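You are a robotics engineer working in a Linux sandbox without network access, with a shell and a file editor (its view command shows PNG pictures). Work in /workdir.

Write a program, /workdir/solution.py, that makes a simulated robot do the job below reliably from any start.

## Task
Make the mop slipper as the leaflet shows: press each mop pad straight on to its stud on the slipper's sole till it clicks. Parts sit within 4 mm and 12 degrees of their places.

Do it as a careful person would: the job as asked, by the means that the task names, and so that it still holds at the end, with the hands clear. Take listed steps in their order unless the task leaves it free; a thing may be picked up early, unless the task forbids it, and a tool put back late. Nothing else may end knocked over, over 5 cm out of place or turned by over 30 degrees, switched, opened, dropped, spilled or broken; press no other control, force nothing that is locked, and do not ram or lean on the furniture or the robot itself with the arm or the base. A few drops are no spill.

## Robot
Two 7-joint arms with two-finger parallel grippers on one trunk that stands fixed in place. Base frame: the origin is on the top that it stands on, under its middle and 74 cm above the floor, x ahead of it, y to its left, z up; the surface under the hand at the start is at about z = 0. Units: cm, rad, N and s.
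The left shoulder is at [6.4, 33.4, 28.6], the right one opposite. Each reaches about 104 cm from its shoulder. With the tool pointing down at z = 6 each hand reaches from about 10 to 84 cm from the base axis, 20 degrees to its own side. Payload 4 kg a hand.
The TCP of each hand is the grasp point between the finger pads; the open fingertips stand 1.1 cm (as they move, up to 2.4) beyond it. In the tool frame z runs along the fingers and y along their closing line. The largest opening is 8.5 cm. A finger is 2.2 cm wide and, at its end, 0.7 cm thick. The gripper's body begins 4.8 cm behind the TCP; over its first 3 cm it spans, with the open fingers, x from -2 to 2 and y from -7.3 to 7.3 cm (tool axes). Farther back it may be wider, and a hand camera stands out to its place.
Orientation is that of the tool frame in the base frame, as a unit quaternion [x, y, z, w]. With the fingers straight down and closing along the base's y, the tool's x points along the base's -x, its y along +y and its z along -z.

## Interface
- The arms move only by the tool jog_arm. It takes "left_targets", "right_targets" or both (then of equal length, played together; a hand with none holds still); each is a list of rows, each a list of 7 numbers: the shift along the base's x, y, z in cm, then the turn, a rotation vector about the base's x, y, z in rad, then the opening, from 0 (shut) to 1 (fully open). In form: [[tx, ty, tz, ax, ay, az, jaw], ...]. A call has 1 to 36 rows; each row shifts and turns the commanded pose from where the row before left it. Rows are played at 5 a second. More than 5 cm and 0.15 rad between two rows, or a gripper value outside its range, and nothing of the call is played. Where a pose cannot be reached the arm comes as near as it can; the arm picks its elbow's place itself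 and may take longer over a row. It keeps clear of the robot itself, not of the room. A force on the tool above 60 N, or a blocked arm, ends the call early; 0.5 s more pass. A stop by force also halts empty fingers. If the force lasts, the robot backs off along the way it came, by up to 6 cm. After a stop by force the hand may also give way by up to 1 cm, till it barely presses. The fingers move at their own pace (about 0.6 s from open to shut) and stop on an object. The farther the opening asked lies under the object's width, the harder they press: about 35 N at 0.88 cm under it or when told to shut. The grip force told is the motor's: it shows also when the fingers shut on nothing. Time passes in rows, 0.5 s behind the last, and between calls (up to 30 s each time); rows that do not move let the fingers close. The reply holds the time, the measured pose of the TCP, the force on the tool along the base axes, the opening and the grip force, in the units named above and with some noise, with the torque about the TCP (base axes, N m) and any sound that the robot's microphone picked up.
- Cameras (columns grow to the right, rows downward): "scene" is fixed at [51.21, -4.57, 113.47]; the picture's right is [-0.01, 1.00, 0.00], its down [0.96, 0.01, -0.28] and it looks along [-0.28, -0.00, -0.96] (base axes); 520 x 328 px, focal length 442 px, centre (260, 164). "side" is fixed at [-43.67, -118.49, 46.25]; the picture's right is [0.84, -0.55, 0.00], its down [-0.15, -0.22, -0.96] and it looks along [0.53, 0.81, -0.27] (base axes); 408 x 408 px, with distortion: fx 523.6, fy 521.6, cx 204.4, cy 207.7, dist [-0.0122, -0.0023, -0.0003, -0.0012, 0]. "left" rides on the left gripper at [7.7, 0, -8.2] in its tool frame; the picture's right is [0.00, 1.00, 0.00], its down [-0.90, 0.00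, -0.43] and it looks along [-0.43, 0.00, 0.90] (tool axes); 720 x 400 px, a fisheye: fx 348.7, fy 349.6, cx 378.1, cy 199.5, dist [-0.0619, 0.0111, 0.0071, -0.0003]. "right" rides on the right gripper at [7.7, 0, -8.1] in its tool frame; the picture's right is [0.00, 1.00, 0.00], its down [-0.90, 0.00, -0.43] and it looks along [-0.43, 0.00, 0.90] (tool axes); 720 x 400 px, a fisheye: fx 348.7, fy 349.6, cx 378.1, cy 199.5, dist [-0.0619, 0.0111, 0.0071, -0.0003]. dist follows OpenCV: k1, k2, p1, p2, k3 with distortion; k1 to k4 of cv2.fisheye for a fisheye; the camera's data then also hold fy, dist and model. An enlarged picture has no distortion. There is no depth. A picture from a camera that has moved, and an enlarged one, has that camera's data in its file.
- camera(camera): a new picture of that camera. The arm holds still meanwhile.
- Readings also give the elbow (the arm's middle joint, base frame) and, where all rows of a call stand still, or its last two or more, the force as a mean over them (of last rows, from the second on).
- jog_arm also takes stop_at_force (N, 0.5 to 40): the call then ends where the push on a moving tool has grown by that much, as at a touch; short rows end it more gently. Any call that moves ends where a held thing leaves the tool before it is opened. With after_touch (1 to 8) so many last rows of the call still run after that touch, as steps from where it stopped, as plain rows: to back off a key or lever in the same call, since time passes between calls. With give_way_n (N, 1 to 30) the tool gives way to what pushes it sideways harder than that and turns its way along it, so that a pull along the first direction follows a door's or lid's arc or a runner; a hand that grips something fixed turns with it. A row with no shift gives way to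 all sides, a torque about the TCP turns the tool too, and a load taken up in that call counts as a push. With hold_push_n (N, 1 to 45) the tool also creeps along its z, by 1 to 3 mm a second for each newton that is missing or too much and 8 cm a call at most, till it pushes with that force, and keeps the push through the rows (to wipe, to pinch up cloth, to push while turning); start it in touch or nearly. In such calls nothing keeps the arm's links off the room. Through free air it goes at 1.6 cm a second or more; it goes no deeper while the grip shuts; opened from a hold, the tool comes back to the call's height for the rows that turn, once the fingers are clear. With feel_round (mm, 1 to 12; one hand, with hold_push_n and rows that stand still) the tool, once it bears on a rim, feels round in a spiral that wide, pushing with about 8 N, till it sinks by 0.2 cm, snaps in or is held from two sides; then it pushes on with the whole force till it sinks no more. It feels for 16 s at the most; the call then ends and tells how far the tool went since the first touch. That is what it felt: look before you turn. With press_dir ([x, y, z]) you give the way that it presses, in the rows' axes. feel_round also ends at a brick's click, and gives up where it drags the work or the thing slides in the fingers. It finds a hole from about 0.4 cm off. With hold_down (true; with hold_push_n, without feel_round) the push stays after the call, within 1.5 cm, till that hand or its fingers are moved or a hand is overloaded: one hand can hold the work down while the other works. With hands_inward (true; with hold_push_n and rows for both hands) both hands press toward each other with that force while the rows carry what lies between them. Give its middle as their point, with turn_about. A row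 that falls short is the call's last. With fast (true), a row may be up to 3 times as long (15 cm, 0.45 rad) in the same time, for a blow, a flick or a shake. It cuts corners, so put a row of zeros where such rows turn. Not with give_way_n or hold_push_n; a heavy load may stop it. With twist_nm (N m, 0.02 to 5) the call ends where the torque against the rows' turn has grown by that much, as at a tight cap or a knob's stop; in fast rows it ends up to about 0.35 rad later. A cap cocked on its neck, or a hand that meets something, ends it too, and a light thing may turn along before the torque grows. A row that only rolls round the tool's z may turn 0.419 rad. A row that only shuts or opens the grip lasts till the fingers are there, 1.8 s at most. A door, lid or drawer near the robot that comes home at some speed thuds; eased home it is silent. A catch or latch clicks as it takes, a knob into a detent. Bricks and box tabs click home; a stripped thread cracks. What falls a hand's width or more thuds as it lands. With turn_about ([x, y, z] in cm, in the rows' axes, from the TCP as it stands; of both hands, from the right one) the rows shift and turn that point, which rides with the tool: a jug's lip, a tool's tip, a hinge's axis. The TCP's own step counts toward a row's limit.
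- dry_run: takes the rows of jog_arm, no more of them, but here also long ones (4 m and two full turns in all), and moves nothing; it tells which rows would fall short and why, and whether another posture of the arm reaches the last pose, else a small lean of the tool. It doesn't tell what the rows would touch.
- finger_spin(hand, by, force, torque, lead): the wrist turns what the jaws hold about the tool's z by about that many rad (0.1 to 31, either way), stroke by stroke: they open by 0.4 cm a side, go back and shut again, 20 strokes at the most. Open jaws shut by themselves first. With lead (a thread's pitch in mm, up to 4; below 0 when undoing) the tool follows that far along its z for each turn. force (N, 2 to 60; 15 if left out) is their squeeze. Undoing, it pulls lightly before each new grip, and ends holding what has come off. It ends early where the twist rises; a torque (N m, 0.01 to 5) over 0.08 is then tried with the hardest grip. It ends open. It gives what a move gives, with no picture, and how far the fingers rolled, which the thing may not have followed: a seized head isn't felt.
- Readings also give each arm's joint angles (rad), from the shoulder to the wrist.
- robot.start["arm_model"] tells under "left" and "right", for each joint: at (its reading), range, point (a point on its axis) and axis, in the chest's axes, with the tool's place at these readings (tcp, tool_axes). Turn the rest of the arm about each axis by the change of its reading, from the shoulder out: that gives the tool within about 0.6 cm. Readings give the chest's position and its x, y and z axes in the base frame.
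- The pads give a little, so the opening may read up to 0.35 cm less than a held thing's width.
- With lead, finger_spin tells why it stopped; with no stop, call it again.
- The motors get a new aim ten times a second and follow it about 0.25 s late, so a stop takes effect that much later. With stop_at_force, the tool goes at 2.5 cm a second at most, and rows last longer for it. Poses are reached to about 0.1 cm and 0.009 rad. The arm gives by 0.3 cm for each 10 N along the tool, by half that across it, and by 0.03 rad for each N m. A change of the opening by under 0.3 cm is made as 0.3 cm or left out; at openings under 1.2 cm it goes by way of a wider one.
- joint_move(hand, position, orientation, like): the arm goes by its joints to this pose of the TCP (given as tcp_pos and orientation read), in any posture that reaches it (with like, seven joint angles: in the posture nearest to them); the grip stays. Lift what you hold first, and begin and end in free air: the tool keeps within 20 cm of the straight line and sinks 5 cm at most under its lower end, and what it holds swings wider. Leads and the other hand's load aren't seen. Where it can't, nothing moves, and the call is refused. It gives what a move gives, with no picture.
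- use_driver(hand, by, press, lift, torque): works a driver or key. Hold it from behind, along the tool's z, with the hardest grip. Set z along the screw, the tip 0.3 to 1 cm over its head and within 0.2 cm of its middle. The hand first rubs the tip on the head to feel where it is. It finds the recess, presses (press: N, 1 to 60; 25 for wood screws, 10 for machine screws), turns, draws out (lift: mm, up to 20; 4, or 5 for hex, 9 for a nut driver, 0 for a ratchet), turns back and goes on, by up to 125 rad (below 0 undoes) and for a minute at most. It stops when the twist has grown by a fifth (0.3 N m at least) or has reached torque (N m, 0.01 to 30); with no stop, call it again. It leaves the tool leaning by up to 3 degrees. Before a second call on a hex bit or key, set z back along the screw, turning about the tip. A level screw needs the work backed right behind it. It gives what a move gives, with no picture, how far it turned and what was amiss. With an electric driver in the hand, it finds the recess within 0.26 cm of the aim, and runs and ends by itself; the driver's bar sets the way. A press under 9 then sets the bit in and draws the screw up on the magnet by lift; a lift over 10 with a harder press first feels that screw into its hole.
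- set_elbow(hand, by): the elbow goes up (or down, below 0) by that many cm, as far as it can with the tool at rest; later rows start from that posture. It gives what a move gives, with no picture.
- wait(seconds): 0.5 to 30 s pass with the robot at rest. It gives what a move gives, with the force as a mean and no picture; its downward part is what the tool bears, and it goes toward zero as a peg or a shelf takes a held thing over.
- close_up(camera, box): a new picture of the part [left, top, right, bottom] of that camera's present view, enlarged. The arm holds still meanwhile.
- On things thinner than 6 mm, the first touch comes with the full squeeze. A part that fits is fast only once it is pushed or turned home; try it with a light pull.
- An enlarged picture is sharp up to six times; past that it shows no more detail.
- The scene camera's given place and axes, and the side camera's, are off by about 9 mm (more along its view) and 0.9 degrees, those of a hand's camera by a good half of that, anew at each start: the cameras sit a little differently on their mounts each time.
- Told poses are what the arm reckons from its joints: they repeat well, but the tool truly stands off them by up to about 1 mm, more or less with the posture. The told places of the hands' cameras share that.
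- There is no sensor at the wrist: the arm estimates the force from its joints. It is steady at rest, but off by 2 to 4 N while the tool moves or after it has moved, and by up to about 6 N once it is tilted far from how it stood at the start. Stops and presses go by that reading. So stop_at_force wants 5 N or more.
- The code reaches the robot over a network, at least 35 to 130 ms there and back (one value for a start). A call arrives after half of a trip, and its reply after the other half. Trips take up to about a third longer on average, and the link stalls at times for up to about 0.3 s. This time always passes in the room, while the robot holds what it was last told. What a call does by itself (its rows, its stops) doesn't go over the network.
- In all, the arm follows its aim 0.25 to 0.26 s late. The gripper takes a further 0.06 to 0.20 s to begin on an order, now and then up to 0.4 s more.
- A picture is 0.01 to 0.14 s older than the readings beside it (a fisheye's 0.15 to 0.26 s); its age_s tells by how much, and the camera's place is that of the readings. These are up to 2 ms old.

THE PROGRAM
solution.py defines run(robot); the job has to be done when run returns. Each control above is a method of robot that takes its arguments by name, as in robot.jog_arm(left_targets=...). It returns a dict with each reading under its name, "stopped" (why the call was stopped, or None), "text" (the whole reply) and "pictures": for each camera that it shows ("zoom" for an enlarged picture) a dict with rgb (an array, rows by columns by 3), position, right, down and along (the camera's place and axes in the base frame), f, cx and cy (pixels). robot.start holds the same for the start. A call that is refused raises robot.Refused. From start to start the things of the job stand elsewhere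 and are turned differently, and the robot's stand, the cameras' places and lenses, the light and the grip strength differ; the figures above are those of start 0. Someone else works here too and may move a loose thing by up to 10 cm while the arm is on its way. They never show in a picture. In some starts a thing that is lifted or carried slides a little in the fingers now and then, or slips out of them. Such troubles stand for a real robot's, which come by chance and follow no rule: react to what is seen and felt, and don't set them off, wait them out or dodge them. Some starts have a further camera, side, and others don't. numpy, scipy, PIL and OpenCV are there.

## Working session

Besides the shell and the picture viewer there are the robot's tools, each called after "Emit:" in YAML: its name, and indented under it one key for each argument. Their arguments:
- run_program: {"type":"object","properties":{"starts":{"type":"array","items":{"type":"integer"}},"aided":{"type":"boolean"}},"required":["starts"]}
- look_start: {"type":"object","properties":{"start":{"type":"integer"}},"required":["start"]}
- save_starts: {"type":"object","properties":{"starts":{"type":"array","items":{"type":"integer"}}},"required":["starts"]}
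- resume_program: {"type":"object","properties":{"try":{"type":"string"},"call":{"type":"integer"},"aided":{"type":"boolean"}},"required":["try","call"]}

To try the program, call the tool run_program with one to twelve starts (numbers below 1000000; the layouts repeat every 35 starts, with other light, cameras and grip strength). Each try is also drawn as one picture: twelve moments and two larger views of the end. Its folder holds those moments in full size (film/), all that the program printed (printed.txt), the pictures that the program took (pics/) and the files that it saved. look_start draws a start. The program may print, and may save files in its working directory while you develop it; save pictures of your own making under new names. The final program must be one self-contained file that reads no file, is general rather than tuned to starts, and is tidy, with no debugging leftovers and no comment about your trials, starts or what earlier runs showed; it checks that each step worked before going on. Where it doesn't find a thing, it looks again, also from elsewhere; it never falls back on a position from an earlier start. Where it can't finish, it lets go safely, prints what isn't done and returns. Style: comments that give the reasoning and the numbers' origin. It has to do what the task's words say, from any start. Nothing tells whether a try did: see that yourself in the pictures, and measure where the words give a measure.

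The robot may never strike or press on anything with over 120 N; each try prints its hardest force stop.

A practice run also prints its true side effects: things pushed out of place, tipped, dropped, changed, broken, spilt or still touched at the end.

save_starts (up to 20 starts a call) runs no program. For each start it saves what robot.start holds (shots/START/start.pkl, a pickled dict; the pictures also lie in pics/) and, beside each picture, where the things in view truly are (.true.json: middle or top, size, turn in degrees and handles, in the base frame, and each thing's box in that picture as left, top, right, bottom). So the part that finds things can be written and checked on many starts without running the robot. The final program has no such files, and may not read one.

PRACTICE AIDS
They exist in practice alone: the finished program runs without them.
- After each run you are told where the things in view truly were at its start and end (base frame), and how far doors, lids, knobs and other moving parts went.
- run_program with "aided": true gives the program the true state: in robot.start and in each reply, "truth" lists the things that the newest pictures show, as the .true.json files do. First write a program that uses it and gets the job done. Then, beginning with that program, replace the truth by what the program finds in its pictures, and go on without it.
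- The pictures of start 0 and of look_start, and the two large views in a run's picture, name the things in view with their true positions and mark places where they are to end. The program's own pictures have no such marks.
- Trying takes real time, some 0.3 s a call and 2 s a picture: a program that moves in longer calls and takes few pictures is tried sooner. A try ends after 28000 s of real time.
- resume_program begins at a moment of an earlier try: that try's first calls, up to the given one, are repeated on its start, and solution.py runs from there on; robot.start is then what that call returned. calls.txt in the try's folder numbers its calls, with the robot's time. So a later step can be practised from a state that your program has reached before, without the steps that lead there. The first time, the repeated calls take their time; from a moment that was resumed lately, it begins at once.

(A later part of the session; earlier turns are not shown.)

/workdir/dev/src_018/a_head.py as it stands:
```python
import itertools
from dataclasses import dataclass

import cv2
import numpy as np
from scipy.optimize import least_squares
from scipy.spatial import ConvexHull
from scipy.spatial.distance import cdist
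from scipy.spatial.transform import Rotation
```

```bash
cd /workdir/dev; ls; wc -l src/*; cat build.sh; cat src/a_head.py src/b_kit.py src/c_kin.py
```

```text
a.txt
b.txt
ba.py
base.py
brief.sh
build.sh
cache.py
cal11.pkl
cal13.pkl
cal5.pkl
cam.py
data.py
e1.py
e10.py
e2.py
e3.py
e4.py
e5.py
e6.py
e7.py
e8.py
e9.py
ed.py
ev.py
exp_base.py
f1.py
holds13.pkl
hv.py
lay.py
layouts.png
lib.py
m1.py
m2.py
m3.py
mont.py
p0_head.py
p0b_kit.py
p1_kin.py
p2_room.py
pr.py
rows.pkl
rs.sh
sb.py
scene_0.png
scene_12.png
scene_24.png
sd.py
sm.py
src
src_018
st.py
sv.py
t1.py
t10.py
t11.py
t12.py
t13.py
t2.py
t3.py
t3b.py
t4.py
t5.py
t6.py
t7.py
t8.py
t9.py
truth.py
v.png
v2.png
x_common.py
z_debug.py
z_exp.py
z_sab.py
   10 src/a_head.py
   82 src/b_kit.py
  131 src/c_kin.py
  241 src/d_room.py
  319 src/e_vision.py
   78 src/e_wstray.py
  151 src/f_hand.py
  650 src/g_job.py
 1662 total
#!/bin/bash
cd /workdir/dev; cat src/[a-g]_*.py $1 > ../solution.py; python3 -c "import ast;ast.parse(open('../solution.py').read())"; wc -l ../solution.py
import itertools
from dataclasses import dataclass
from functools import cached_property

import cv2
import numpy as np
from scipy.optimize import least_squares
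from scipy.spatial import ConvexHull
from scipy.spatial.distance import cdist
from scipy.spatial.transform import Rotation


# -------------------------------------------------------------------- the kit
# Sizes are in cm, measured on rectified close-ups of the parts. The slipper's frame has its
# origin in the middle of the sole and x toward the toe; a pad's frame has its origin in the
# socket and lies like the slipper's once the pad is seated.
SOLE_Z, STUD_Z, PIN_Z = 8.2, 8.3, 8.6       # heights over the table, slipper in its cradle
STUD_RADIUS = 0.65
PAD_HEIGHT, PLATE_HEIGHT = 2.6, 0.5
CORE_INSET = 0.4                            # the firm core under the tufts is narrower than the plate
TUFT_INSET = 0.35                           # and so are the tufts' tips


@dataclass
class Shape:
    outline: np.ndarray     # corners of the plate, anticlockwise
    symmetry: int           # how many turns about the socket look the same
    grip: tuple             # the point between the fingers: on the line through a round pad's tip

    def inset(self, by, height):
        """The outline drawn in toward the socket, at a height over the foot."""
        corners = self.outline * (1 - by / np.linalg.norm(self.outline, axis=1, keepdims=True))
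        return np.c_[corners, np.full(len(corners), height)]

    @cached_property
    def plate(self):
        return np.vstack([self.inset(0, 0), self.inset(0, PLATE_HEIGHT)])

    @cached_property
    def tufts(self):
        return self.inset(TUFT_INSET, PAD_HEIGHT)

    @cached_property
    def corners(self):
        return np.vstack([self.inset(0, 0), self.tufts])

    def width(self, direction):
        """The core's width along a unit vector in the pad's frame."""
        across = np.ptp(self.outline @ direction[:2]) - 2 * CORE_INSET * np.linalg.norm(direction[:2])
        return across + PAD_HEIGHT * abs(direction[2])


def rounded_plate(half_x, half_y, radius=0.4):
    middles = np.array([(1, 1), (-1, 1), (-1, -1), (1, -1)]) * (half_x - radius, half_y - radius)
    angles = np.radians(np.add.outer((0, 90, 180, 270), (0, 30, 60, 90)))
    return (middles[:, None] + radius * np.dstack([np.cos(angles), np.sin(angles)])).reshape(-1, 2)


SHAPES = {
    "square": Shape(rounded_plate(2, 2), 4, (0, 0)),
    "long": Shape(rounded_plate(2, 4.15), 2, (0, 0)),
    "heel": Shape(np.array([(2, -4.13), (2, 4.13), (.16, 3.84), (-1.21, 3.0), (-2.08, 1.63), (-2.4, 0),
                            (-2.08, -1.63), (-1.21, -3.0), (.16, -3.84)]), 1, (-0.2, 0)),
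    "toe": Shape(np.array([(-1.58, -4.85), (.18, -3.84), (1.5, -2.6), (2.43, -1.18), (2.81, .41),
                           (2.44, 1.94), (1.51, 3.31), (.2, 4.33), (-1.58, 4.87)]), 1, (0.61, 0.2)),
}


@dataclass
class Slot:
    colour: str
    kind: str
    stud: tuple

    def __str__(self):
        return f"the {self.colour} {self.kind} pad for the stud at {self.stud}"


# The leaflet's steps in their order, from heel to toe; the squares make a chequerboard.
SLOTS = [Slot("teal", "heel", (-11.2, 0)), Slot("red", "long", (-6.75, 0)),
         Slot("teal", "square", (-2.25, 2.25)), Slot("red", "square", (-2.25, -2.25)),
         Slot("red", "square", (2.25, 2.25)), Slot("teal", "square", (2.25, -2.25)),
         Slot("teal", "square", (6.75, 2.25)), Slot("red", "square", (6.75, -2.25)),
         Slot("red", "toe", (10.8, 0.49))]
STUDS = np.array([(*slot.stud, STUD_Z) for slot in SLOTS])

# Heel half, toe half, end posts, side posts and base plate of slipper and cradle, each as
# middle along x, half length, half width, top and corner radius.
SLIPPER_BOXES = [(-5, 8.7, 4.5, PIN_Z, 4.0), (5.5, 8.3, 5.7, PIN_Z, 5.0), (0.3, 15.6, 1.3, SOLE_Z, 0.2),
                 (-6.7, 1.2, 5.5, SOLE_Z, 0.2), (0, 17.2, 5.7, 1.0, 0.1)]
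# The leaflet leans back on a stand. Its frame has the origin in the middle of its lower edge.
LEAFLET_WIDTH, LEAFLET_DEPTH, LEAFLET_TOP, LEAFLET_LEAN = 42.0, 19.3, 26.5, np.radians(29.5)

# ------------------------------------------------------------------ the robot
# How far the fingertips stand beyond the TCP at each opening (felt on the table).
TIP_OPENINGS, TIP_REACH = (0, 2, 4, 5, 6, 8.5), (2.37, 2.38, 2.21, 2.07, 1.87, 1.08)
FULL_OPENING = 8.5
JOINT_SPARE = 0.07          # rad kept from each joint's end, so straight moves can follow
UP = np.array([0, 0, 1.0])


def spin(angle):
    """The 2-D rotation by an angle."""
    return np.array([[np.cos(angle), -np.sin(angle)], [np.sin(angle), np.cos(angle)]])


def wrap(angle, period=2 * np.pi):
    return (angle + period / 2) % period - period / 2


def placed(pose, points):
    """Points given in the frame pose = (x, y, yaw), in the base frame; z is kept."""
    out = np.array(points, float)
    out[..., :2] = out[..., :2] @ spin(pose[2]).T + pose[:2]
    return out


def tool_axes(yaw, tilt=0.0):
    """Fingers down, camera looking toward yaw. A tilt swings the fingers that way."""
    return Rotation.from_euler("ZY", [yaw, -tilt]).as_matrix() @ np.diag([-1.0, 1, -1])


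def tip_reach(opening):
    return float(np.interp(opening, TIP_OPENINGS, TIP_REACH))


def hand_balls(opening):
    """The hand as balls (x, y, z, radius) in tool axes, measured on pictures of it."""
    y, z = opening / 2, tip_reach(opening)
    finger = [(-.55, y + .5, z - .55, .55), (.55, y + .5, z - .55, .55), (0, y + .6, z - 1.7, 1.1),
              (0, y + .7, z - 3.2, 1.1), (0, y + 1.8, z - 5, 1.5), (0, y / 2 + 4, -5.2, 1.4),
              (0, 5.7, -7.3, 1.5), (0, 1.5, -7.3, 2.7), (5.8, 2.8, -16, 2.3)]
    middle = [(0, 0, -depth, 4.0) for depth in (11.5, 15, 18.5, 22, 26)]
    fittings = [(8.1, 0, -10, 2.2), (5.3, 0, -11.5, 1.4), (5.8, 0, -16, 2.3),
                (-4, 0, -9.4, 2.1), (-4, 0, -11.4, 2.1)]
    return np.array(finger + [(a, -b, c, r) for a, b, c, r in finger] + middle + fittings)


def finger_corners(opening):
    """Each finger's corners in tool axes: the thin tip, the shoulder behind it, and last the root."""
    y, z = opening / 2, tip_reach(opening)
    edge = [(1.1, y, z), (1.1, y + .7, z), (1.1, y + 1.3, z - .9), (1.1, y, -4), (2, y + 4, -4)]
    finger = np.array([(side * a, b, c) for a, b, c in edge for side in (-1, 1)])
    return np.array([finger, finger * (1, -1, 1)])


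def ball_row(start, end, radius, count):
    return np.c_[np.linspace(start, end, count), np.full(count, radius)]


# The camera mast between the arms: foot, clamp, leaning rod and head.
MAST = np.vstack([[(0, 0, 1.5, 4.9), (0, 0, 5.5, 3.8), (-12, 0, 85, 7.5)],
                  ball_row((-7, 0, 9), (5.5, 0, 9), 2.3, 7),
                  ball_row((0, 0, 11), (-17, 0, 78), 2.3, 24)])


class Arm:
    """Kinematics of one arm from the robot's own arm model. Postures come as rows of q."""

    def __init__(self, model, chest):
        self.axis = np.array(model["axis"]) / np.linalg.norm(model["axis"], axis=1)[:, None]
        self.point = np.array(model["point"]) + chest
        self.at = np.array(model["at"])
        self.low, self.high = np.array(model["range"]).T
        self.tcp = np.array(model["tcp"]) + chest
        self.tool = Rotation.from_matrix(np.transpose(model["tool_axes"])).as_matrix()
        self.cross = np.array([np.cross(np.eye(3), a) for a in self.axis])
        self.foot = self.point[0] * (1, 1, 0)
        p, a = self.point, self.axis
        links = [ball_row(self.foot + (0, 0, 3), p[0] - (0, 0, 2), 4.9, 4),
                 np.vstack([ball_row(p[0] + (0, 0, 2), p[0] + (0, 0, 7), 4.9, 2),
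                            ball_row(p[1] - 2.3 * a[1], p[1] + 2.3 * a[1], 5, 2)]),
                 ball_row(p[1], p[2], 5, 5)[1:],
                 np.vstack([ball_row(p[2], p[3], 5, 5)[1:-1],
                            ball_row(p[3] - 2.3 * a[3], p[3] + 2.3 * a[3], 5, 2)]),
                 ball_row(p[3], p[4], 4.6, 5)[1:],
                 np.vstack([ball_row(p[4], p[5], 4.1, 3)[1:-1],
                            ball_row(p[5] - 1.6 * a[5], p[5] + 1.6 * a[5], 4, 2)])]
        self.link_balls = np.vstack(links)
        self.link = np.concatenate([np.full(len(b), k) for k, b in enumerate(links)])

    def frames(self, q):
        """How each link (0 is the foot) is turned and shifted from its place in the model."""
        turns, shifts = [np.tile(np.eye(3), (len(q), 1, 1))], [np.zeros((len(q), 3))]
        for j, cross in enumerate(self.cross):
            angle = (q[:, j] - self.at[j])[:, None, None]
            turn = turns[j] @ (np.eye(3) + np.sin(angle) * cross + (1 - np.cos(angle)) * (cross @ cross))
            shifts.append(shifts[j] + (turns[j] - turn) @ self.point[j])
            turns.append(turn)
        return np.stack(turns, 1), np.stack(shifts, 1)

    def pose(self, q):
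        turns, shifts = self.frames(np.atleast_2d(q))
        return turns[:, 7] @ self.tcp + shifts[:, 7], turns[:, 7] @ self.tool

    def balls(self, q, tool_balls):
        """Centres (postures x balls x 3) and radii of the links' balls, then the tool's."""
        turns, shifts = self.frames(np.atleast_2d(q))
        home = np.vstack([self.link_balls[:, :3], tool_balls[:, :3] @ self.tool.T + self.tcp])
        link = np.r_[self.link, np.full(len(tool_balls), 7)]
        centres = np.einsum("nbij,bj->nbi", turns[:, link], home) + shifts[:, link]
        return centres, np.r_[self.link_balls[:, 3], tool_balls[:, 3]]

    def solve(self, q, position, axes, steps=25):
        """Damped least squares from the postures q. Returns postures and which of them hold."""
        q = np.array(q, float)
        lever = 20.0                                    # cm that a radian of error counts as
        for step in range(steps + 1):
            turns, shifts = self.frames(q)
            tcp = turns[:, 7] @ self.tcp + shifts[:, 7]
            twist = Rotation.from_matrix(axes @ (turns[:, 7] @ self.tool).transpose(0, 2, 1))
            error = np.c_[position - tcp, lever * twist.as_rotvec()]
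            if step == steps:
                break
            axis = np.einsum("njab,jb->nja", turns[:, :7], self.axis)
            point = np.einsum("njab,jb->nja", turns[:, :7], self.point) + shifts[:, :7]
            jacobian = np.dstack([np.cross(axis, tcp[:, None] - point), lever * axis])
            square = jacobian.transpose(0, 2, 1) @ jacobian + 0.5 * np.eye(6)
            change = (jacobian @ np.linalg.solve(square, error[..., None]))[..., 0]
            q = wrap(q + change / np.maximum(1, np.abs(change).max(1) / 0.5)[:, None])
            q[:, 1::2] = np.clip(q[:, 1::2], self.low[1::2], self.high[1::2])
        inside = (q > self.low + JOINT_SPARE) & (q < self.high - JOINT_SPARE)
        return q, inside.all(1) & (np.abs(error).max(1) < 0.05)
```

```bash
cd /workdir/dev; cat src/d_room.py src/e_vision.py
```

```text
# ------------------------------------------------------------------- the room
@dataclass(eq=False)
class Pad:
    colour: str
    kind: str
    pose: np.ndarray        # x, y and yaw of the pad's own frame
    blur: float = 0.0       # cm that a pixel covered in the picture that gave the pose
    foot: float = 0.0       # the socket's height
    tumble: Rotation = None     # its turn, in place of the yaw, if it doesn't stand level

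    @property
    def shape(self):
        return SHAPES[self.kind]

    @property
    def axes(self):
        return (Rotation.from_euler("z", self.pose[2]) if self.tumble is None else self.tumble).as_matrix()

    @property
    def middle(self):
        return self.locate(np.array([*self.shape.grip, PAD_HEIGHT / 2]))

    @property
    def stands(self):
        """Whether it is upright on the table. Propped on the cradle's base plate it leans by 0.15 rad at most."""
        return self.foot < 1 and self.axes[2, 2] > np.cos(0.25)

    def locate(self, points):
        """Points given in the pad's frame, in the base frame."""
        return np.r_[self.pose[:2], self.foot] + points @ self.axes.T


class Room:
    """What is known to stand on the table, and how far points are from it."""

    def __init__(self, feet):
        self.feet = feet
        self.slipper = None
        self.leaflet = None
        self.pads = []      # lying loose
        self.seated = {}    # by their number in SLOTS
        self.visited = []   # places where things of the job were seen

    @property
    def all_pads(self):
        return self.pads + list(self.seated.values())

    def boxes(self, without):
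        """Rows of x, y, yaw, half length, half width, top and corner radius."""
        rows = []
        if self.slipper is not None:
            rows += [(*placed(self.slipper, (x, 0)), self.slipper[2], *rest) for x, *rest in SLIPPER_BOXES]
        for pad in (pad for pad in self.all_pads if pad not in without):
            low, high = pad.shape.outline.min(0), pad.shape.outline.max(0)
            rows.append((*placed(pad.pose, (low + high) / 2), pad.pose[2], *(high - low) / 2, pad.foot + PAD_HEIGHT, 1))
        return np.array(rows).reshape(-1, 7)

    def box_distance(self, points, without=()):
        x, y, yaw, length, width, top, corner = self.boxes(without).T
        dx, dy = points[..., :1] - x, points[..., 1:2] - y
        along = np.abs(dx * np.cos(yaw) + dy * np.sin(yaw)) - length + corner
        across = np.abs(dy * np.cos(yaw) - dx * np.sin(yaw)) - width + corner
        side = outside(along, across) - corner
        return outside(side, points[..., 2:] - top).min(-1, initial=np.inf)

    def over_sole(self, point):
        x, y = (point[:2] - self.slipper[:2]) @ spin(self.slipper[2])
        return abs(x) < 13 and abs(y) < 4.5

    def on_base_plate(self, corners):
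        """Whether an outline on the table reaches on to the cradle's base plate."""
        inside = np.abs((corners - self.slipper[:2]) @ spin(self.slipper[2])) < SLIPPER_BOXES[-1][1:3]
        return inside.all(1).any()

    def printed_sheets(self):
        """The corners of the leaflet's face, if it was found: the pads printed there are no pads."""
        face = [(side * LEAFLET_WIDTH / 2, z * np.tan(LEAFLET_LEAN), z) for side in (-1, 1) for z in (0, LEAFLET_TOP)]
        return [] if self.leaflet is None else [placed(self.leaflet, face)]

    def leaflet_distance(self, points):
        """The leaflet on its stand is a wedge."""
        if self.leaflet is None:
            return np.full(points.shape[:-1], np.inf)
        x, y = np.moveaxis((points[..., :2] - self.leaflet[:2]) @ spin(self.leaflet[2]), -1, 0)
        z = points[..., 2]
        front = z * np.sin(LEAFLET_LEAN) - y * np.cos(LEAFLET_LEAN)
        wedge = np.maximum(np.maximum(front, y - LEAFLET_DEPTH), z - LEAFLET_TOP)
        return outside(np.abs(x) - LEAFLET_WIDTH / 2, wedge)

    def unknown_distance(self, points):
        """Away from the job's own things, anything as tall as a leaflet may stand."""
        known = [foot[:2] for foot in self.feet] + [(-1, 0)]
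        if self.leaflet is not None:
            known += self.visited
        planes = ConvexHull(known).equations
        beyond = (points[..., :2] @ planes[:, :2].T + planes[:, 2]).max(-1)
        return np.maximum(15 - beyond, points[..., 2] - LEAFLET_TOP - 1)

    def distance(self, points, without=()):
        return np.minimum.reduce([self.box_distance(points, without), self.leaflet_distance(points),
                                  self.unknown_distance(points)])


def outside(a, b):
    """Distance to a corner, from the signed distances to its two faces."""
    return np.hypot(np.maximum(a, 0), np.maximum(b, 0)) + np.minimum(np.maximum(a, b), 0)


class Planner:
    """Finds clear postures and paths for one arm while the other one stands still."""

    def __init__(self, arm, room, robot_balls, tool_balls, rng, without=()):
        self.arm, self.room, self.rng = arm, room, rng
        self.robot_balls, self.tool_balls, self.without = robot_balls, tool_balls, without
        self.link = np.r_[arm.link, np.full(len(tool_balls), 7)]

    def gap(self, q):
        """The least distance of each posture from the room, the rest of the robot and itself."""
        centres, radii = self.arm.balls(q, self.tool_balls)
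        moving = self.link >= 2
        points, size = centres[:, moving], radii[moving]
        # Near the table only the fingertips may come close: they count as 2 cm higher.
        table = points[..., 2] + np.where(size < 0.6, 2, 0)
        others = cdist(points.reshape(-1, 3), self.robot_balls[:, :3]) - self.robot_balls[:, 3]
        gap = np.minimum.reduce([self.room.distance(points, self.without), table,
                                 others.min(1).reshape(table.shape)]) - size
        far, near = self.link >= 6, self.link <= 2
        own = np.linalg.norm(centres[:, far, None] - centres[:, None, near], axis=-1)
        own -= radii[far, None] + radii[near]
        return np.minimum(gap.min(1), own.min((1, 2)))

    def postures(self, now, stations, axes, least=0.3, tries=24):
        """Postures from which the tool can go straight through each list of stations.

        Returns, for those with a gap of at least `least`, the list's number, the posture
        at its first station and a cost that grows as the gap shrinks.
        """
        stations, axes = np.array(stations, float), np.array(axes)
        which = np.repeat(np.arange(len(stations)), tries)
        q = self.rng.uniform(self.arm.low, self.arm.high, (len(which), 7)) * (1, .6, 1, 1, 1, .8, 1)
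        near = np.arange(len(q)) % tries < tries // 3
        q[near] = now + self.rng.normal(0, 0.4, (near.sum(), 7))
        q[::tries] = now
        gap = np.full(len(q), np.inf)
        for k in reversed(range(stations.shape[1])):
            first = k == stations.shape[1] - 1
            new, good = self.arm.solve(q, stations[which, k], axes[which], 30 if first else 6)
            good &= first | (np.abs(new - q).max(1) < 0.7)
            q, which, gap = new[good], which[good], gap[good]
            if len(q):
                gap = np.minimum(gap, self.gap(q))
                q, which, gap = q[gap > least], which[gap > least], gap[gap > least]
            if not len(q):
                return which, q, gap
        # Costs are in radians of joint travel. Joints near their ends cost, too, and so does an
        # upper arm that leans back or is rolled over: the way there leads over the mast.
        spare = np.minimum(q - self.arm.low, self.arm.high - q).min(1)
        awkward = 4 * np.maximum(-0.2 - q[:, 1], 0) + 1.5 * np.maximum(np.abs(q[:, 2]) - 0.9, 0)
        return which, q, np.maximum(3 - gap, 0) + 4 * np.maximum(0.3 - spare, 0) + awkward

    def line_test(self, start, goal, margin=3.0):
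        """A test whether a line in joint space is clear, on the way from start to goal."""
        ends = np.array([start, goal])
        end_gaps = self.gap(ends)

        def clear(a, b):
            q = np.linspace(a, b, 2 + int(np.abs(b - a).max() / 0.03))
            # An end may be tighter than the margin; from there the gap has to grow.
            needed = (end_gaps - 0.3 + 2 * np.abs(q[:, None] - ends).max(2)).min(1)
            needed = np.minimum(needed, margin)
            return all((self.gap(q[k::4]) > needed[k::4]).all() for k in range(min(4, len(q))))

        return clear

    def best_route(self, start, goals, costs):
        """The number of the goal that is cheapest with its way, and the postures of that way."""
        order = np.argsort(costs + travel(start, goals))
        least = costs[order[0]] + travel(start, goals[order[0]])
        for k in order[:12]:
            if costs[k] + travel(start, goals[k]) < least + 1.2 and self.line_test(start, goals[k])(start, goals[k]):
                return k, [start, goals[k]]
        routes = [(k, self.detour(start, goals[k])) for k in order[:6:2]]
        return min(((k, route) for k, route in routes if route), default=(None, None),
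                   key=lambda found: costs[found[0]] + route_cost(found[1]))

    def detour(self, start, goal):
        """Postures from start to goal, joined by clear lines in joint space; None if none."""
        clear = self.line_test(start, goal)
        route = self.grow_trees(start, goal, clear)
        if route is None:
            return None
        # Cut corners: join random points of the route wherever that is clear.
        for _ in range(40):
            if len(route) == 2:
                break
            i, j = np.sort(self.rng.choice(len(route) - 1, 2, replace=False))
            u, v = np.clip(self.rng.uniform(-0.7, 1, 2), 0, 1)
            a, b = route[i] + u * (route[i + 1] - route[i]), route[j + 1] + v * (route[j] - route[j + 1])
            shorter = route[:i + 1] + [a] * int(u > 0) + [b] * int(v > 0) + route[j + 1:]
            if route_cost(shorter) < route_cost(route) and clear(a, b):
                route = shorter
        return route

    def grow_trees(self, start, goal, clear):
        """Two random trees grow from the ends till they can be joined (RRT-Connect)."""
        trees = [[[start]], [[goal]]]
        for attempt in range(500):
            tree, other = trees[attempt % 2], trees[1 - attempt % 2]
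            aim = start + self.rng.uniform() * (goal - start) + self.rng.normal(0, 0.3 + attempt / 200, 7)
            aim = np.clip(aim, self.arm.low + JOINT_SPARE, self.arm.high - JOINT_SPARE)
            branch = min(tree, key=lambda b: np.linalg.norm(b[-1] - aim))
            step = aim - branch[-1]
            node = branch[-1] + step * min(1, self.rng.uniform(0.2, 1) / np.abs(step).max())
            if not clear(branch[-1], node):
                continue
            tree.append(branch + [node])
            for mate in sorted(other, key=lambda b: np.linalg.norm(b[-1] - node))[:2]:
                if clear(node, mate[-1]):
                    route = tree[-1] + mate[::-1]
                    return route[::-1] if attempt % 2 else route
        return None

    def legs(self, a, b):
        """Splits a line till joint_move's rules hold: near the chord, and sinking little."""
        tcp = self.arm.pose(np.linspace(a, b, 15))[0]
        bow = np.linalg.norm(tcp - np.linspace(tcp[0], tcp[-1], 15), axis=1).max()
        if bow < 14 and tcp[:, 2].min() > min(tcp[0, 2], tcp[-1, 2]) - 3:
            return [b]
        return self.legs(a, (a + b) / 2) + self.legs((a + b) / 2, b)


def travel(a, b):
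    """The joint that turns most sets a move's time; the others count a little."""
    change = np.abs(a - b)
    return change.max(-1) + 0.1 * change.sum(-1)


def route_cost(route):
    return sum(travel(a, b) + 0.3 for a, b in zip(route, route[1:]))


# --------------------------------------------------------------- the pictures
CAMERA_AT, CAMERA_ALONG = np.array([7.7, 0, -8.2]), np.array([-0.43, 0, 0.903])    # in tool axes
RAY_ANGLES = np.linspace(0, 1.35, 3000)


class Camera:
    """What is learnt about one camera: its mounting error and the table's colour in it."""

    def __init__(self, name):
        self.name = name
        self.error = np.zeros(6)        # shift and turn in the camera's own axes
        self.calibrated = False
        self.table = None


class View:
    """A picture and the geometry of its rays."""

    def __init__(self, picture, camera, fingers=()):
        self.rgb, self.camera = picture["rgb"].astype(np.float32), camera
        self.told_position = np.array(picture["position"])
        self.told_axes = Rotation.from_matrix(np.c_[picture["right"], picture["down"], picture["along"]])
        self.focal = np.array([picture["f"], picture.get("fy", picture["f"])])
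        self.centre = np.array([picture["cx"], picture["cy"]]) - 0.5
        self.radii = np.tan(RAY_ANGLES)
        if picture.get("model") == "fisheye":
            self.radii = RAY_ANGLES * np.polyval([*picture["dist"][::-1], 1], RAY_ANGLES ** 2)
        self.grey = np.log(self.rgb.mean(2) + 10)
        self.fingers = self.covered(fingers, 0.1)   # they are glossy, and mirror the colours near them

    def place(self, error=None):
        """The camera's true position and axes."""
        error = self.camera.error if error is None else error
        return (self.told_position + self.told_axes.as_matrix() @ error[:3],
                (self.told_axes * Rotation.from_rotvec(error[3:])).as_matrix())

    def project(self, points, error=None):
        position, axes = self.place(error)
        local = (points - position) @ axes
        off = np.linalg.norm(local[..., :2], axis=-1, keepdims=True) + 1e-9
        radius = np.interp(np.arctan2(off, local[..., 2:]), RAY_ANGLES, self.radii)
        return local[..., :2] / off * radius * self.focal + self.centre

    def on_plane(self, pixels, height):
        """Where the pixels' rays meet a level plane; far away for rays that don't."""
        position, axes = self.place()
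        flat = (pixels - self.centre) / self.focal
        radius = np.linalg.norm(flat, axis=-1, keepdims=True) + 1e-9
        angle = np.interp(radius, self.radii, RAY_ANGLES)
        rays = np.concatenate([flat / radius * np.sin(angle), np.cos(angle)], -1) @ axes.T
        return position + rays * (height - position[2]) / np.minimum(rays[..., 2:], -0.05)

    def sample(self, image, points):
        """The image's values at a 2-D array of points in the room; zero outside the picture."""
        return cv2.remap(image.astype(np.float32), self.project(points).astype(np.float32), None, cv2.INTER_LINEAR)

    def scale(self, point):
        """How many pixels make a cm at a point."""
        return self.focal[0] / np.linalg.norm(point - self.told_position)

    def covered(self, bodies, margin):
        """The pixels within a margin of convex bodies, each given by its corners."""
        mask = np.zeros(self.grey.shape, np.uint8)
        for corners in bodies:
            hull = cv2.convexHull(np.round(self.project(corners)).astype(np.int32))
            cv2.fillConvexPoly(mask, hull, 1)
            cv2.polylines(mask, [hull], True, 1, 1 + int(2 * margin * self.scale(corners[0])))
        return mask > 0

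    def coloured(self, colour):
        """The pixels that show a pad's colour.

        Red pads have five times as much red as green, teal ones five times as much green as
        red; table, wood, lining and denim stay under 1.7 times. A blurred edge is put halfway
        between the values on its two sides.
        """
        red, green, blue = np.moveaxis(cv2.GaussianBlur(self.rgb, (0, 0), 0.6), 2, 0)
        value = red - 2.1 * green if colour == "red" else green - 1.55 * red
        sure = (value > 3) & (blue < 1.3 * np.maximum(red, green))
        near = np.ones((7, 7))
        halfway = value > (cv2.erode(value, near) + cv2.dilate(value, near)) / 2
        return (sure | (halfway & (cv2.dilate(sure.astype(np.uint8), near[:5, :5]) > 0))) & ~self.fingers

    def bare(self, slipper, shadows=False):
        """The pixels that show the table, whose colour is the commonest one round the slipper.

        The wood of cradle and floor lies 0.2 from the table in log(blue / green). Deep shadows,
        which count only if asked for, are up to 1.2 darker in log(grey) and 0.2 warmer in both ratios.
        """
        logs = np.log(cv2.GaussianBlur(self.rgb, (0, 0), 1.0) + 4)
        colours = np.dstack([logs[..., (0, 2)] - logs[..., 1:2], self.grey])
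        if self.camera.table is None:
            seen = self.sample(colours, grid(slipper, 30, 1.5, 0)).reshape(-1, 3)
            seen = seen[np.linalg.norm(seen[:, :2], axis=1) > 0.2]      # greys are robot, sole or paper
            if not len(seen):
                return np.zeros(self.grey.shape, bool)
            self.camera.table = seen[(cdist(seen / (1, 1, 3), seen / (1, 1, 3)) < 0.06).sum(1).argmax()]
        off = colours - self.camera.table
        shade = shadows * np.maximum(-off[..., 2], 0)
        tint = (off[..., :2] - shade[..., None] * (0.07, -0.09)) / (0.11, 0.16)
        return (np.linalg.norm(tint, axis=-1) < 1 + shade / 2) & (off[..., 2] > -0.95 - 0.5 * shadows) & ~self.fingers


def grid(centre, span, pitch, height):
    """Points of a level square; the first index runs along x, the second along y."""
    steps = np.arange(-round(span / pitch), round(span / pitch) + 1) * pitch
    return np.stack(np.meshgrid(centre[0] + steps, centre[1] + steps, [height], indexing="ij"), -1)[:, :, 0]


def ring(inner, outer, pitch):
    """An averaging kernel between two radii."""
    radius = np.linalg.norm(grid((0, 0), outer, pitch, 0), axis=-1)
    kernel = ((radius >= inner) & (radius <= outer)).astype(np.float32)
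    return kernel / kernel.sum()


def best_match(maps, offsets, points, yaws):
    """The pose (x, y, yaw) on a grid at which the maps, read at their offsets, have the highest mean."""
    pitch = points[1, 0, 0] - points[0, 0, 0]
    border, size = int(np.linalg.norm(offsets, axis=1).max() / pitch) + 2, len(points)
    maps = [np.pad(values, border) for values in maps]
    best, pose = -np.inf, None
    for yaw in yaws:
        corners = np.round(offsets @ spin(yaw).T / pitch).astype(int) + border
        total = sum(values[i:i + size, j:j + size] for values, (i, j) in zip(maps, corners))
        peak = np.unravel_index(total.argmax(), total.shape)
        if total[peak] > best:
            best, pose = total[peak], np.array([*points[peak][:2], yaw])
    return pose, best / len(maps)


def search_slipper(view, centre, span, seated=()):
    """The slipper's rough pose, by its pattern of studs and seated pads, and how well that fits.

    The studs mirror the room, so they may be brighter or darker than the sole. What marks
    them is a spot of any shade on an even ground.
    """
    pitch = 0.2
    points = grid(centre, span, pitch, STUD_Z)
    grey = view.sample(view.grey, points)
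    disc, ground = ring(0, STUD_RADIUS, pitch), ring(1.05, 1.5, pitch)
    level = cv2.filter2D(grey, -1, ground)
    uneven = cv2.filter2D(grey ** 2, -1, ground) - level ** 2
    spot = cv2.filter2D(grey ** 2, -1, disc) - 2 * level * cv2.filter2D(grey, -1, disc) + level ** 2
    studs = cv2.dilate(spot / (spot + 3 * np.abs(uneven) + 0.03 ** 2), np.ones((3, 3)))
    pads = {colour: cv2.filter2D(view.sample(view.coloured(colour), points), -1, ring(0, 1.8, pitch))
            for colour in {SLOTS[number].colour for number in seated}}
    maps = [pads[slot.colour] if number in seated else studs for number, slot in enumerate(SLOTS)]
    return best_match(maps, STUDS[:, :2], points, np.radians(np.arange(0, 360, 2)))


def find_stud(view, near, span):
    """The middle of the stud's rim within span of a point, and how clear the rim is.

    Edges count by how well they run round a circle, whichever side is the brighter one.
    """
    pitch, reach = 0.03, 0.9
    points = grid(near, span + reach, pitch, STUD_Z)
    grey = cv2.GaussianBlur(view.sample(view.grey, points), (0, 0), 1.0)
    slope = cv2.Sobel(grey, -1, 0, 1) + 1j * cv2.Sobel(grey, -1, 1, 0)
    edges = slope ** 2 / (np.abs(slope) + 0.06) ** 1.5      # squaring drops the sign
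    offsets = grid((0, 0), reach, pitch, 0) @ (1, 1j, 0)
    rim = np.exp(-0.5 * ((np.abs(offsets) - STUD_RADIUS) / 0.04) ** 2)
    kernel = rim / rim.sum() * np.exp(2j * np.angle(offsets))
    score = cv2.filter2D(edges.real, -1, kernel.real) + cv2.filter2D(edges.imag, -1, kernel.imag)
    inner = slice(len(rim) // 2, -(len(rim) // 2))
    score, points = score[inner, inner], points[inner, inner]
    weight = np.maximum(score - 0.9 * score.max(), 0) + 1e-12
    return np.tensordot(weight, points, 2) / weight.sum(), score.max()


def sight_studs(view, slipper, numbers, span=0.6):
    """The clearly seen ones of these studs near their expected places, by number."""
    found, pads = {}, view.coloured("red") | view.coloured("teal")
    for number in numbers:
        near = placed(slipper, STUDS[number])
        if view.sample(view.grey, grid(near, span + 0.6, span + 0.6, STUD_Z)).min() > 0:
            point, clarity = find_stud(view, near, span)
            # The bare sole scores 0.01 and a stud 0.25 or more, but tufts in front of it look round, too.
            if clarity > 0.12 and view.sample(pads, grid(point, 0.9, 0.3, STUD_Z)).mean() < 0.3:
                found[number] = point
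    return found


def calibrate(camera, sightings, slipper):
    """Fits the camera's mounting error and the slipper's pose to studs seen from several sides.

    sightings: views, each with the studs' numbers and pixels. Returns the pose and the misfit.
    The arm's own error of up to 1 mm is about two pixels; the mounts are off by about 4 mm
    and 0.01 rad along each axis.
    """
    spread = np.repeat([0.4, 0.01], 3)

    def misses(x):
        pixels = [view.project(placed(x[6:], STUDS[numbers]), x[:6]) - seen for view, numbers, seen in sightings]
        return np.r_[np.vstack(pixels).ravel() / 2, x[:6] / spread]

    fit = least_squares(misses, np.r_[camera.error, slipper], loss="soft_l1", x_scale="jac")
    camera.error = fit.x[:6]
    return fit.x[6:], np.sqrt(np.mean(fit.fun ** 2))


DIRECTIONS = np.radians(np.arange(0, 360, 5))
NORMALS = np.c_[np.cos(DIRECTIONS), np.sin(DIRECTIONS)]


@dataclass
class Blob:
    """A patch of pad colour, by its outermost pixel in each of the DIRECTIONS on the table."""
    view: View
    colour: str
    pixels: np.ndarray
    free: np.ndarray        # where that pixel is the pad's own edge, with nothing in front of it

    @property
    def extents(self):
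        return (self.view.on_plane(self.pixels, 0)[:, :2] * NORMALS).sum(1)

    @property
    def blur(self):
        """How many cm a pixel covers here."""
        corners = self.view.on_plane(self.pixels.mean(0) + [(0, 0), (1, 0), (0, 1)], 0)
        return np.linalg.norm(corners[1:] - corners[0], axis=1).max()

    def model_extents(self, kind, pose):
        """How far the plate and the tufts of a pad would seem to reach in each direction."""
        camera = self.view.place()[0]
        for corners in (SHAPES[kind].plate, SHAPES[kind].tufts):
            rays = placed(pose, corners) - camera
            yield ((camera[:2] - rays[:, :2] * camera[2] / rays[:, 2:]) @ NORMALS.T).max(0)

    def fit(self, kind, pose):
        """Fits a pad's pose. Returns it and the misfit in spreads.

        On the camera's side the outline is the plate's sharp edge; on the far side it is
        the ragged tufts, which count far less.
        """
        extents, sharp = self.extents, 0.02 + 0.8 * self.blur
        for floor in (0.3, 0):
            plate, tufts = self.model_extents(kind, pose)
            spread = floor + sharp + np.interp(tufts - plate, (-0.5, -0.1), (0, 0.25))

            def misses(pose):
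                miss = (extents - np.maximum(*self.model_extents(kind, pose))) / spread
                return np.where(self.free, miss, np.maximum(miss, 0.05 * miss))     # a hidden edge may fall short

            fit = least_squares(misses, pose, loss="soft_l1", max_nfev=25)
            pose = fit.x
        return pose, np.sqrt(np.mean(fit.fun ** 2))

    def identify(self):
        """The upright pad that explains this patch best, and its misfit."""
        guesses, extents = [], self.extents
        for kind in {slot.kind for slot in SLOTS if slot.colour == self.colour}:
            tries = []
            for yaw in np.arange(0, 2 * np.pi / SHAPES[kind].symmetry, np.pi / 12):
                pose = np.r_[self.view.on_plane(self.pixels.mean(0), PAD_HEIGHT / 2)[:2], yaw]
                miss = extents - np.maximum(*self.model_extents(kind, pose))
                shift = 2 * miss @ NORMALS / len(NORMALS)
                tries.append((np.abs(miss - NORMALS @ shift).mean(), pose + (*shift, 0)))
            pose, misfit = self.fit(kind, min(tries, key=lambda t: t[0])[1])
            guesses.append((Pad(self.colour, kind, pose, self.blur), misfit))
        return min(guesses, key=lambda guess: guess[1])


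def blobs(view, colour, background):
    """The patches of a colour. An edge is free where the background shows just beyond it."""
    mask = cv2.morphologyEx(view.coloured(colour).astype(np.uint8), cv2.MORPH_CLOSE, np.ones((3, 3)))
    for contour in cv2.findContours(mask, cv2.RETR_EXTERNAL, cv2.CHAIN_APPROX_NONE)[0]:
        pixels = contour[:, 0].astype(float)
        points = view.on_plane(pixels, 0)
        if len(pixels) < 16 or not 2.5 < np.ptp(points[:, :2], axis=0).max() < 18:
            continue
        outermost = (points[:, :2] @ NORMALS.T).argmax(0)
        edge = points[outermost]
        outward = view.project(edge + 0.1 * np.c_[NORMALS, 0 * DIRECTIONS]) - pixels[outermost]
        outward /= np.linalg.norm(outward, axis=1, keepdims=True)
        # The contour runs through the last pixels inside, and blur rounds the corners off.
        blob = Blob(view, colour, pixels[outermost] + outward, None)
        beyond = (blob.pixels + (3 + 0.15 / blob.blur) * outward).astype(np.float32)
        blob.free = cv2.remap(background.astype(np.uint8), beyond[None], None, cv2.INTER_NEAREST)[0] > 0
        yield blob


def measure_pad(view, pad):
    """The exact pose of a pad that stands between the fingers; None if it doesn't look as it should."""
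    middle = view.project(pad.locate(UP))
    blob = min(blobs(view, pad.colour, ~view.fingers), default=None,
               key=lambda blob: np.linalg.norm(blob.pixels.mean(0) - middle))
    if blob is None:
        return None
    pose, misfit = blob.fit(pad.kind, pad.pose)
    return pose if misfit < 1.5 and abs(wrap(pose[2] - pad.pose[2])) < 0.1 else None


def find_leaflet(bare, points, slipper):
    """The leaflet's pose from a map of the bare table: it covers a strip with two square corners."""
    half = LEAFLET_WIDTH / 2
    along, back = np.linspace(1.5 - half, half - 1.5, 12), (1.5, 2.5, 3.5, 4.5)
    covered = [(x, 1) for x in along] + [(side * (half - 1), y) for side in (-1, 1) for y in back]
    clear = [(x, -1) for x in along] + [(side * (half + 1 + y / 4), y) for side in (-1, 1) for y in back]
    bare = cv2.blur(bare.astype(np.float32), (3, 3))
    near = np.linalg.norm(points[..., :2] - slipper[:2], axis=-1) < 55      # a farther one is not in the way
    maps = [(1 - bare) * near] * len(covered) + [bare] * len(clear)
    return best_match(maps, np.array(covered + clear), points, np.radians(np.arange(0, 360, 2)))


def slide_between(before, after, hold_points):
    """By how many cm the held pad has moved in the picture, found by matching patches of its tufts."""
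    detail = [view.grey - cv2.GaussianBlur(view.grey, (0, 0), 8) for view in (before, after)]
    half, reach, moved = 28, 45, 0.0
    for column, row in before.project(hold_points).astype(int):
        patch = detail[0][row - half:row + half, column - half:column + half]
        window = cv2.getRectSubPix(detail[1], (2 * (half + reach),) * 2, (column - 0.5, row - 0.5))
        _, match, _, corner = cv2.minMaxLoc(cv2.matchTemplate(window, patch, cv2.TM_CCOEFF_NORMED))
        moved = max(moved, np.hypot(*np.subtract(corner, reach)) if match > 0.4 else reach)
    return moved * np.linalg.norm(hold_points[0] - before.place()[0]) / before.focal[0]
```

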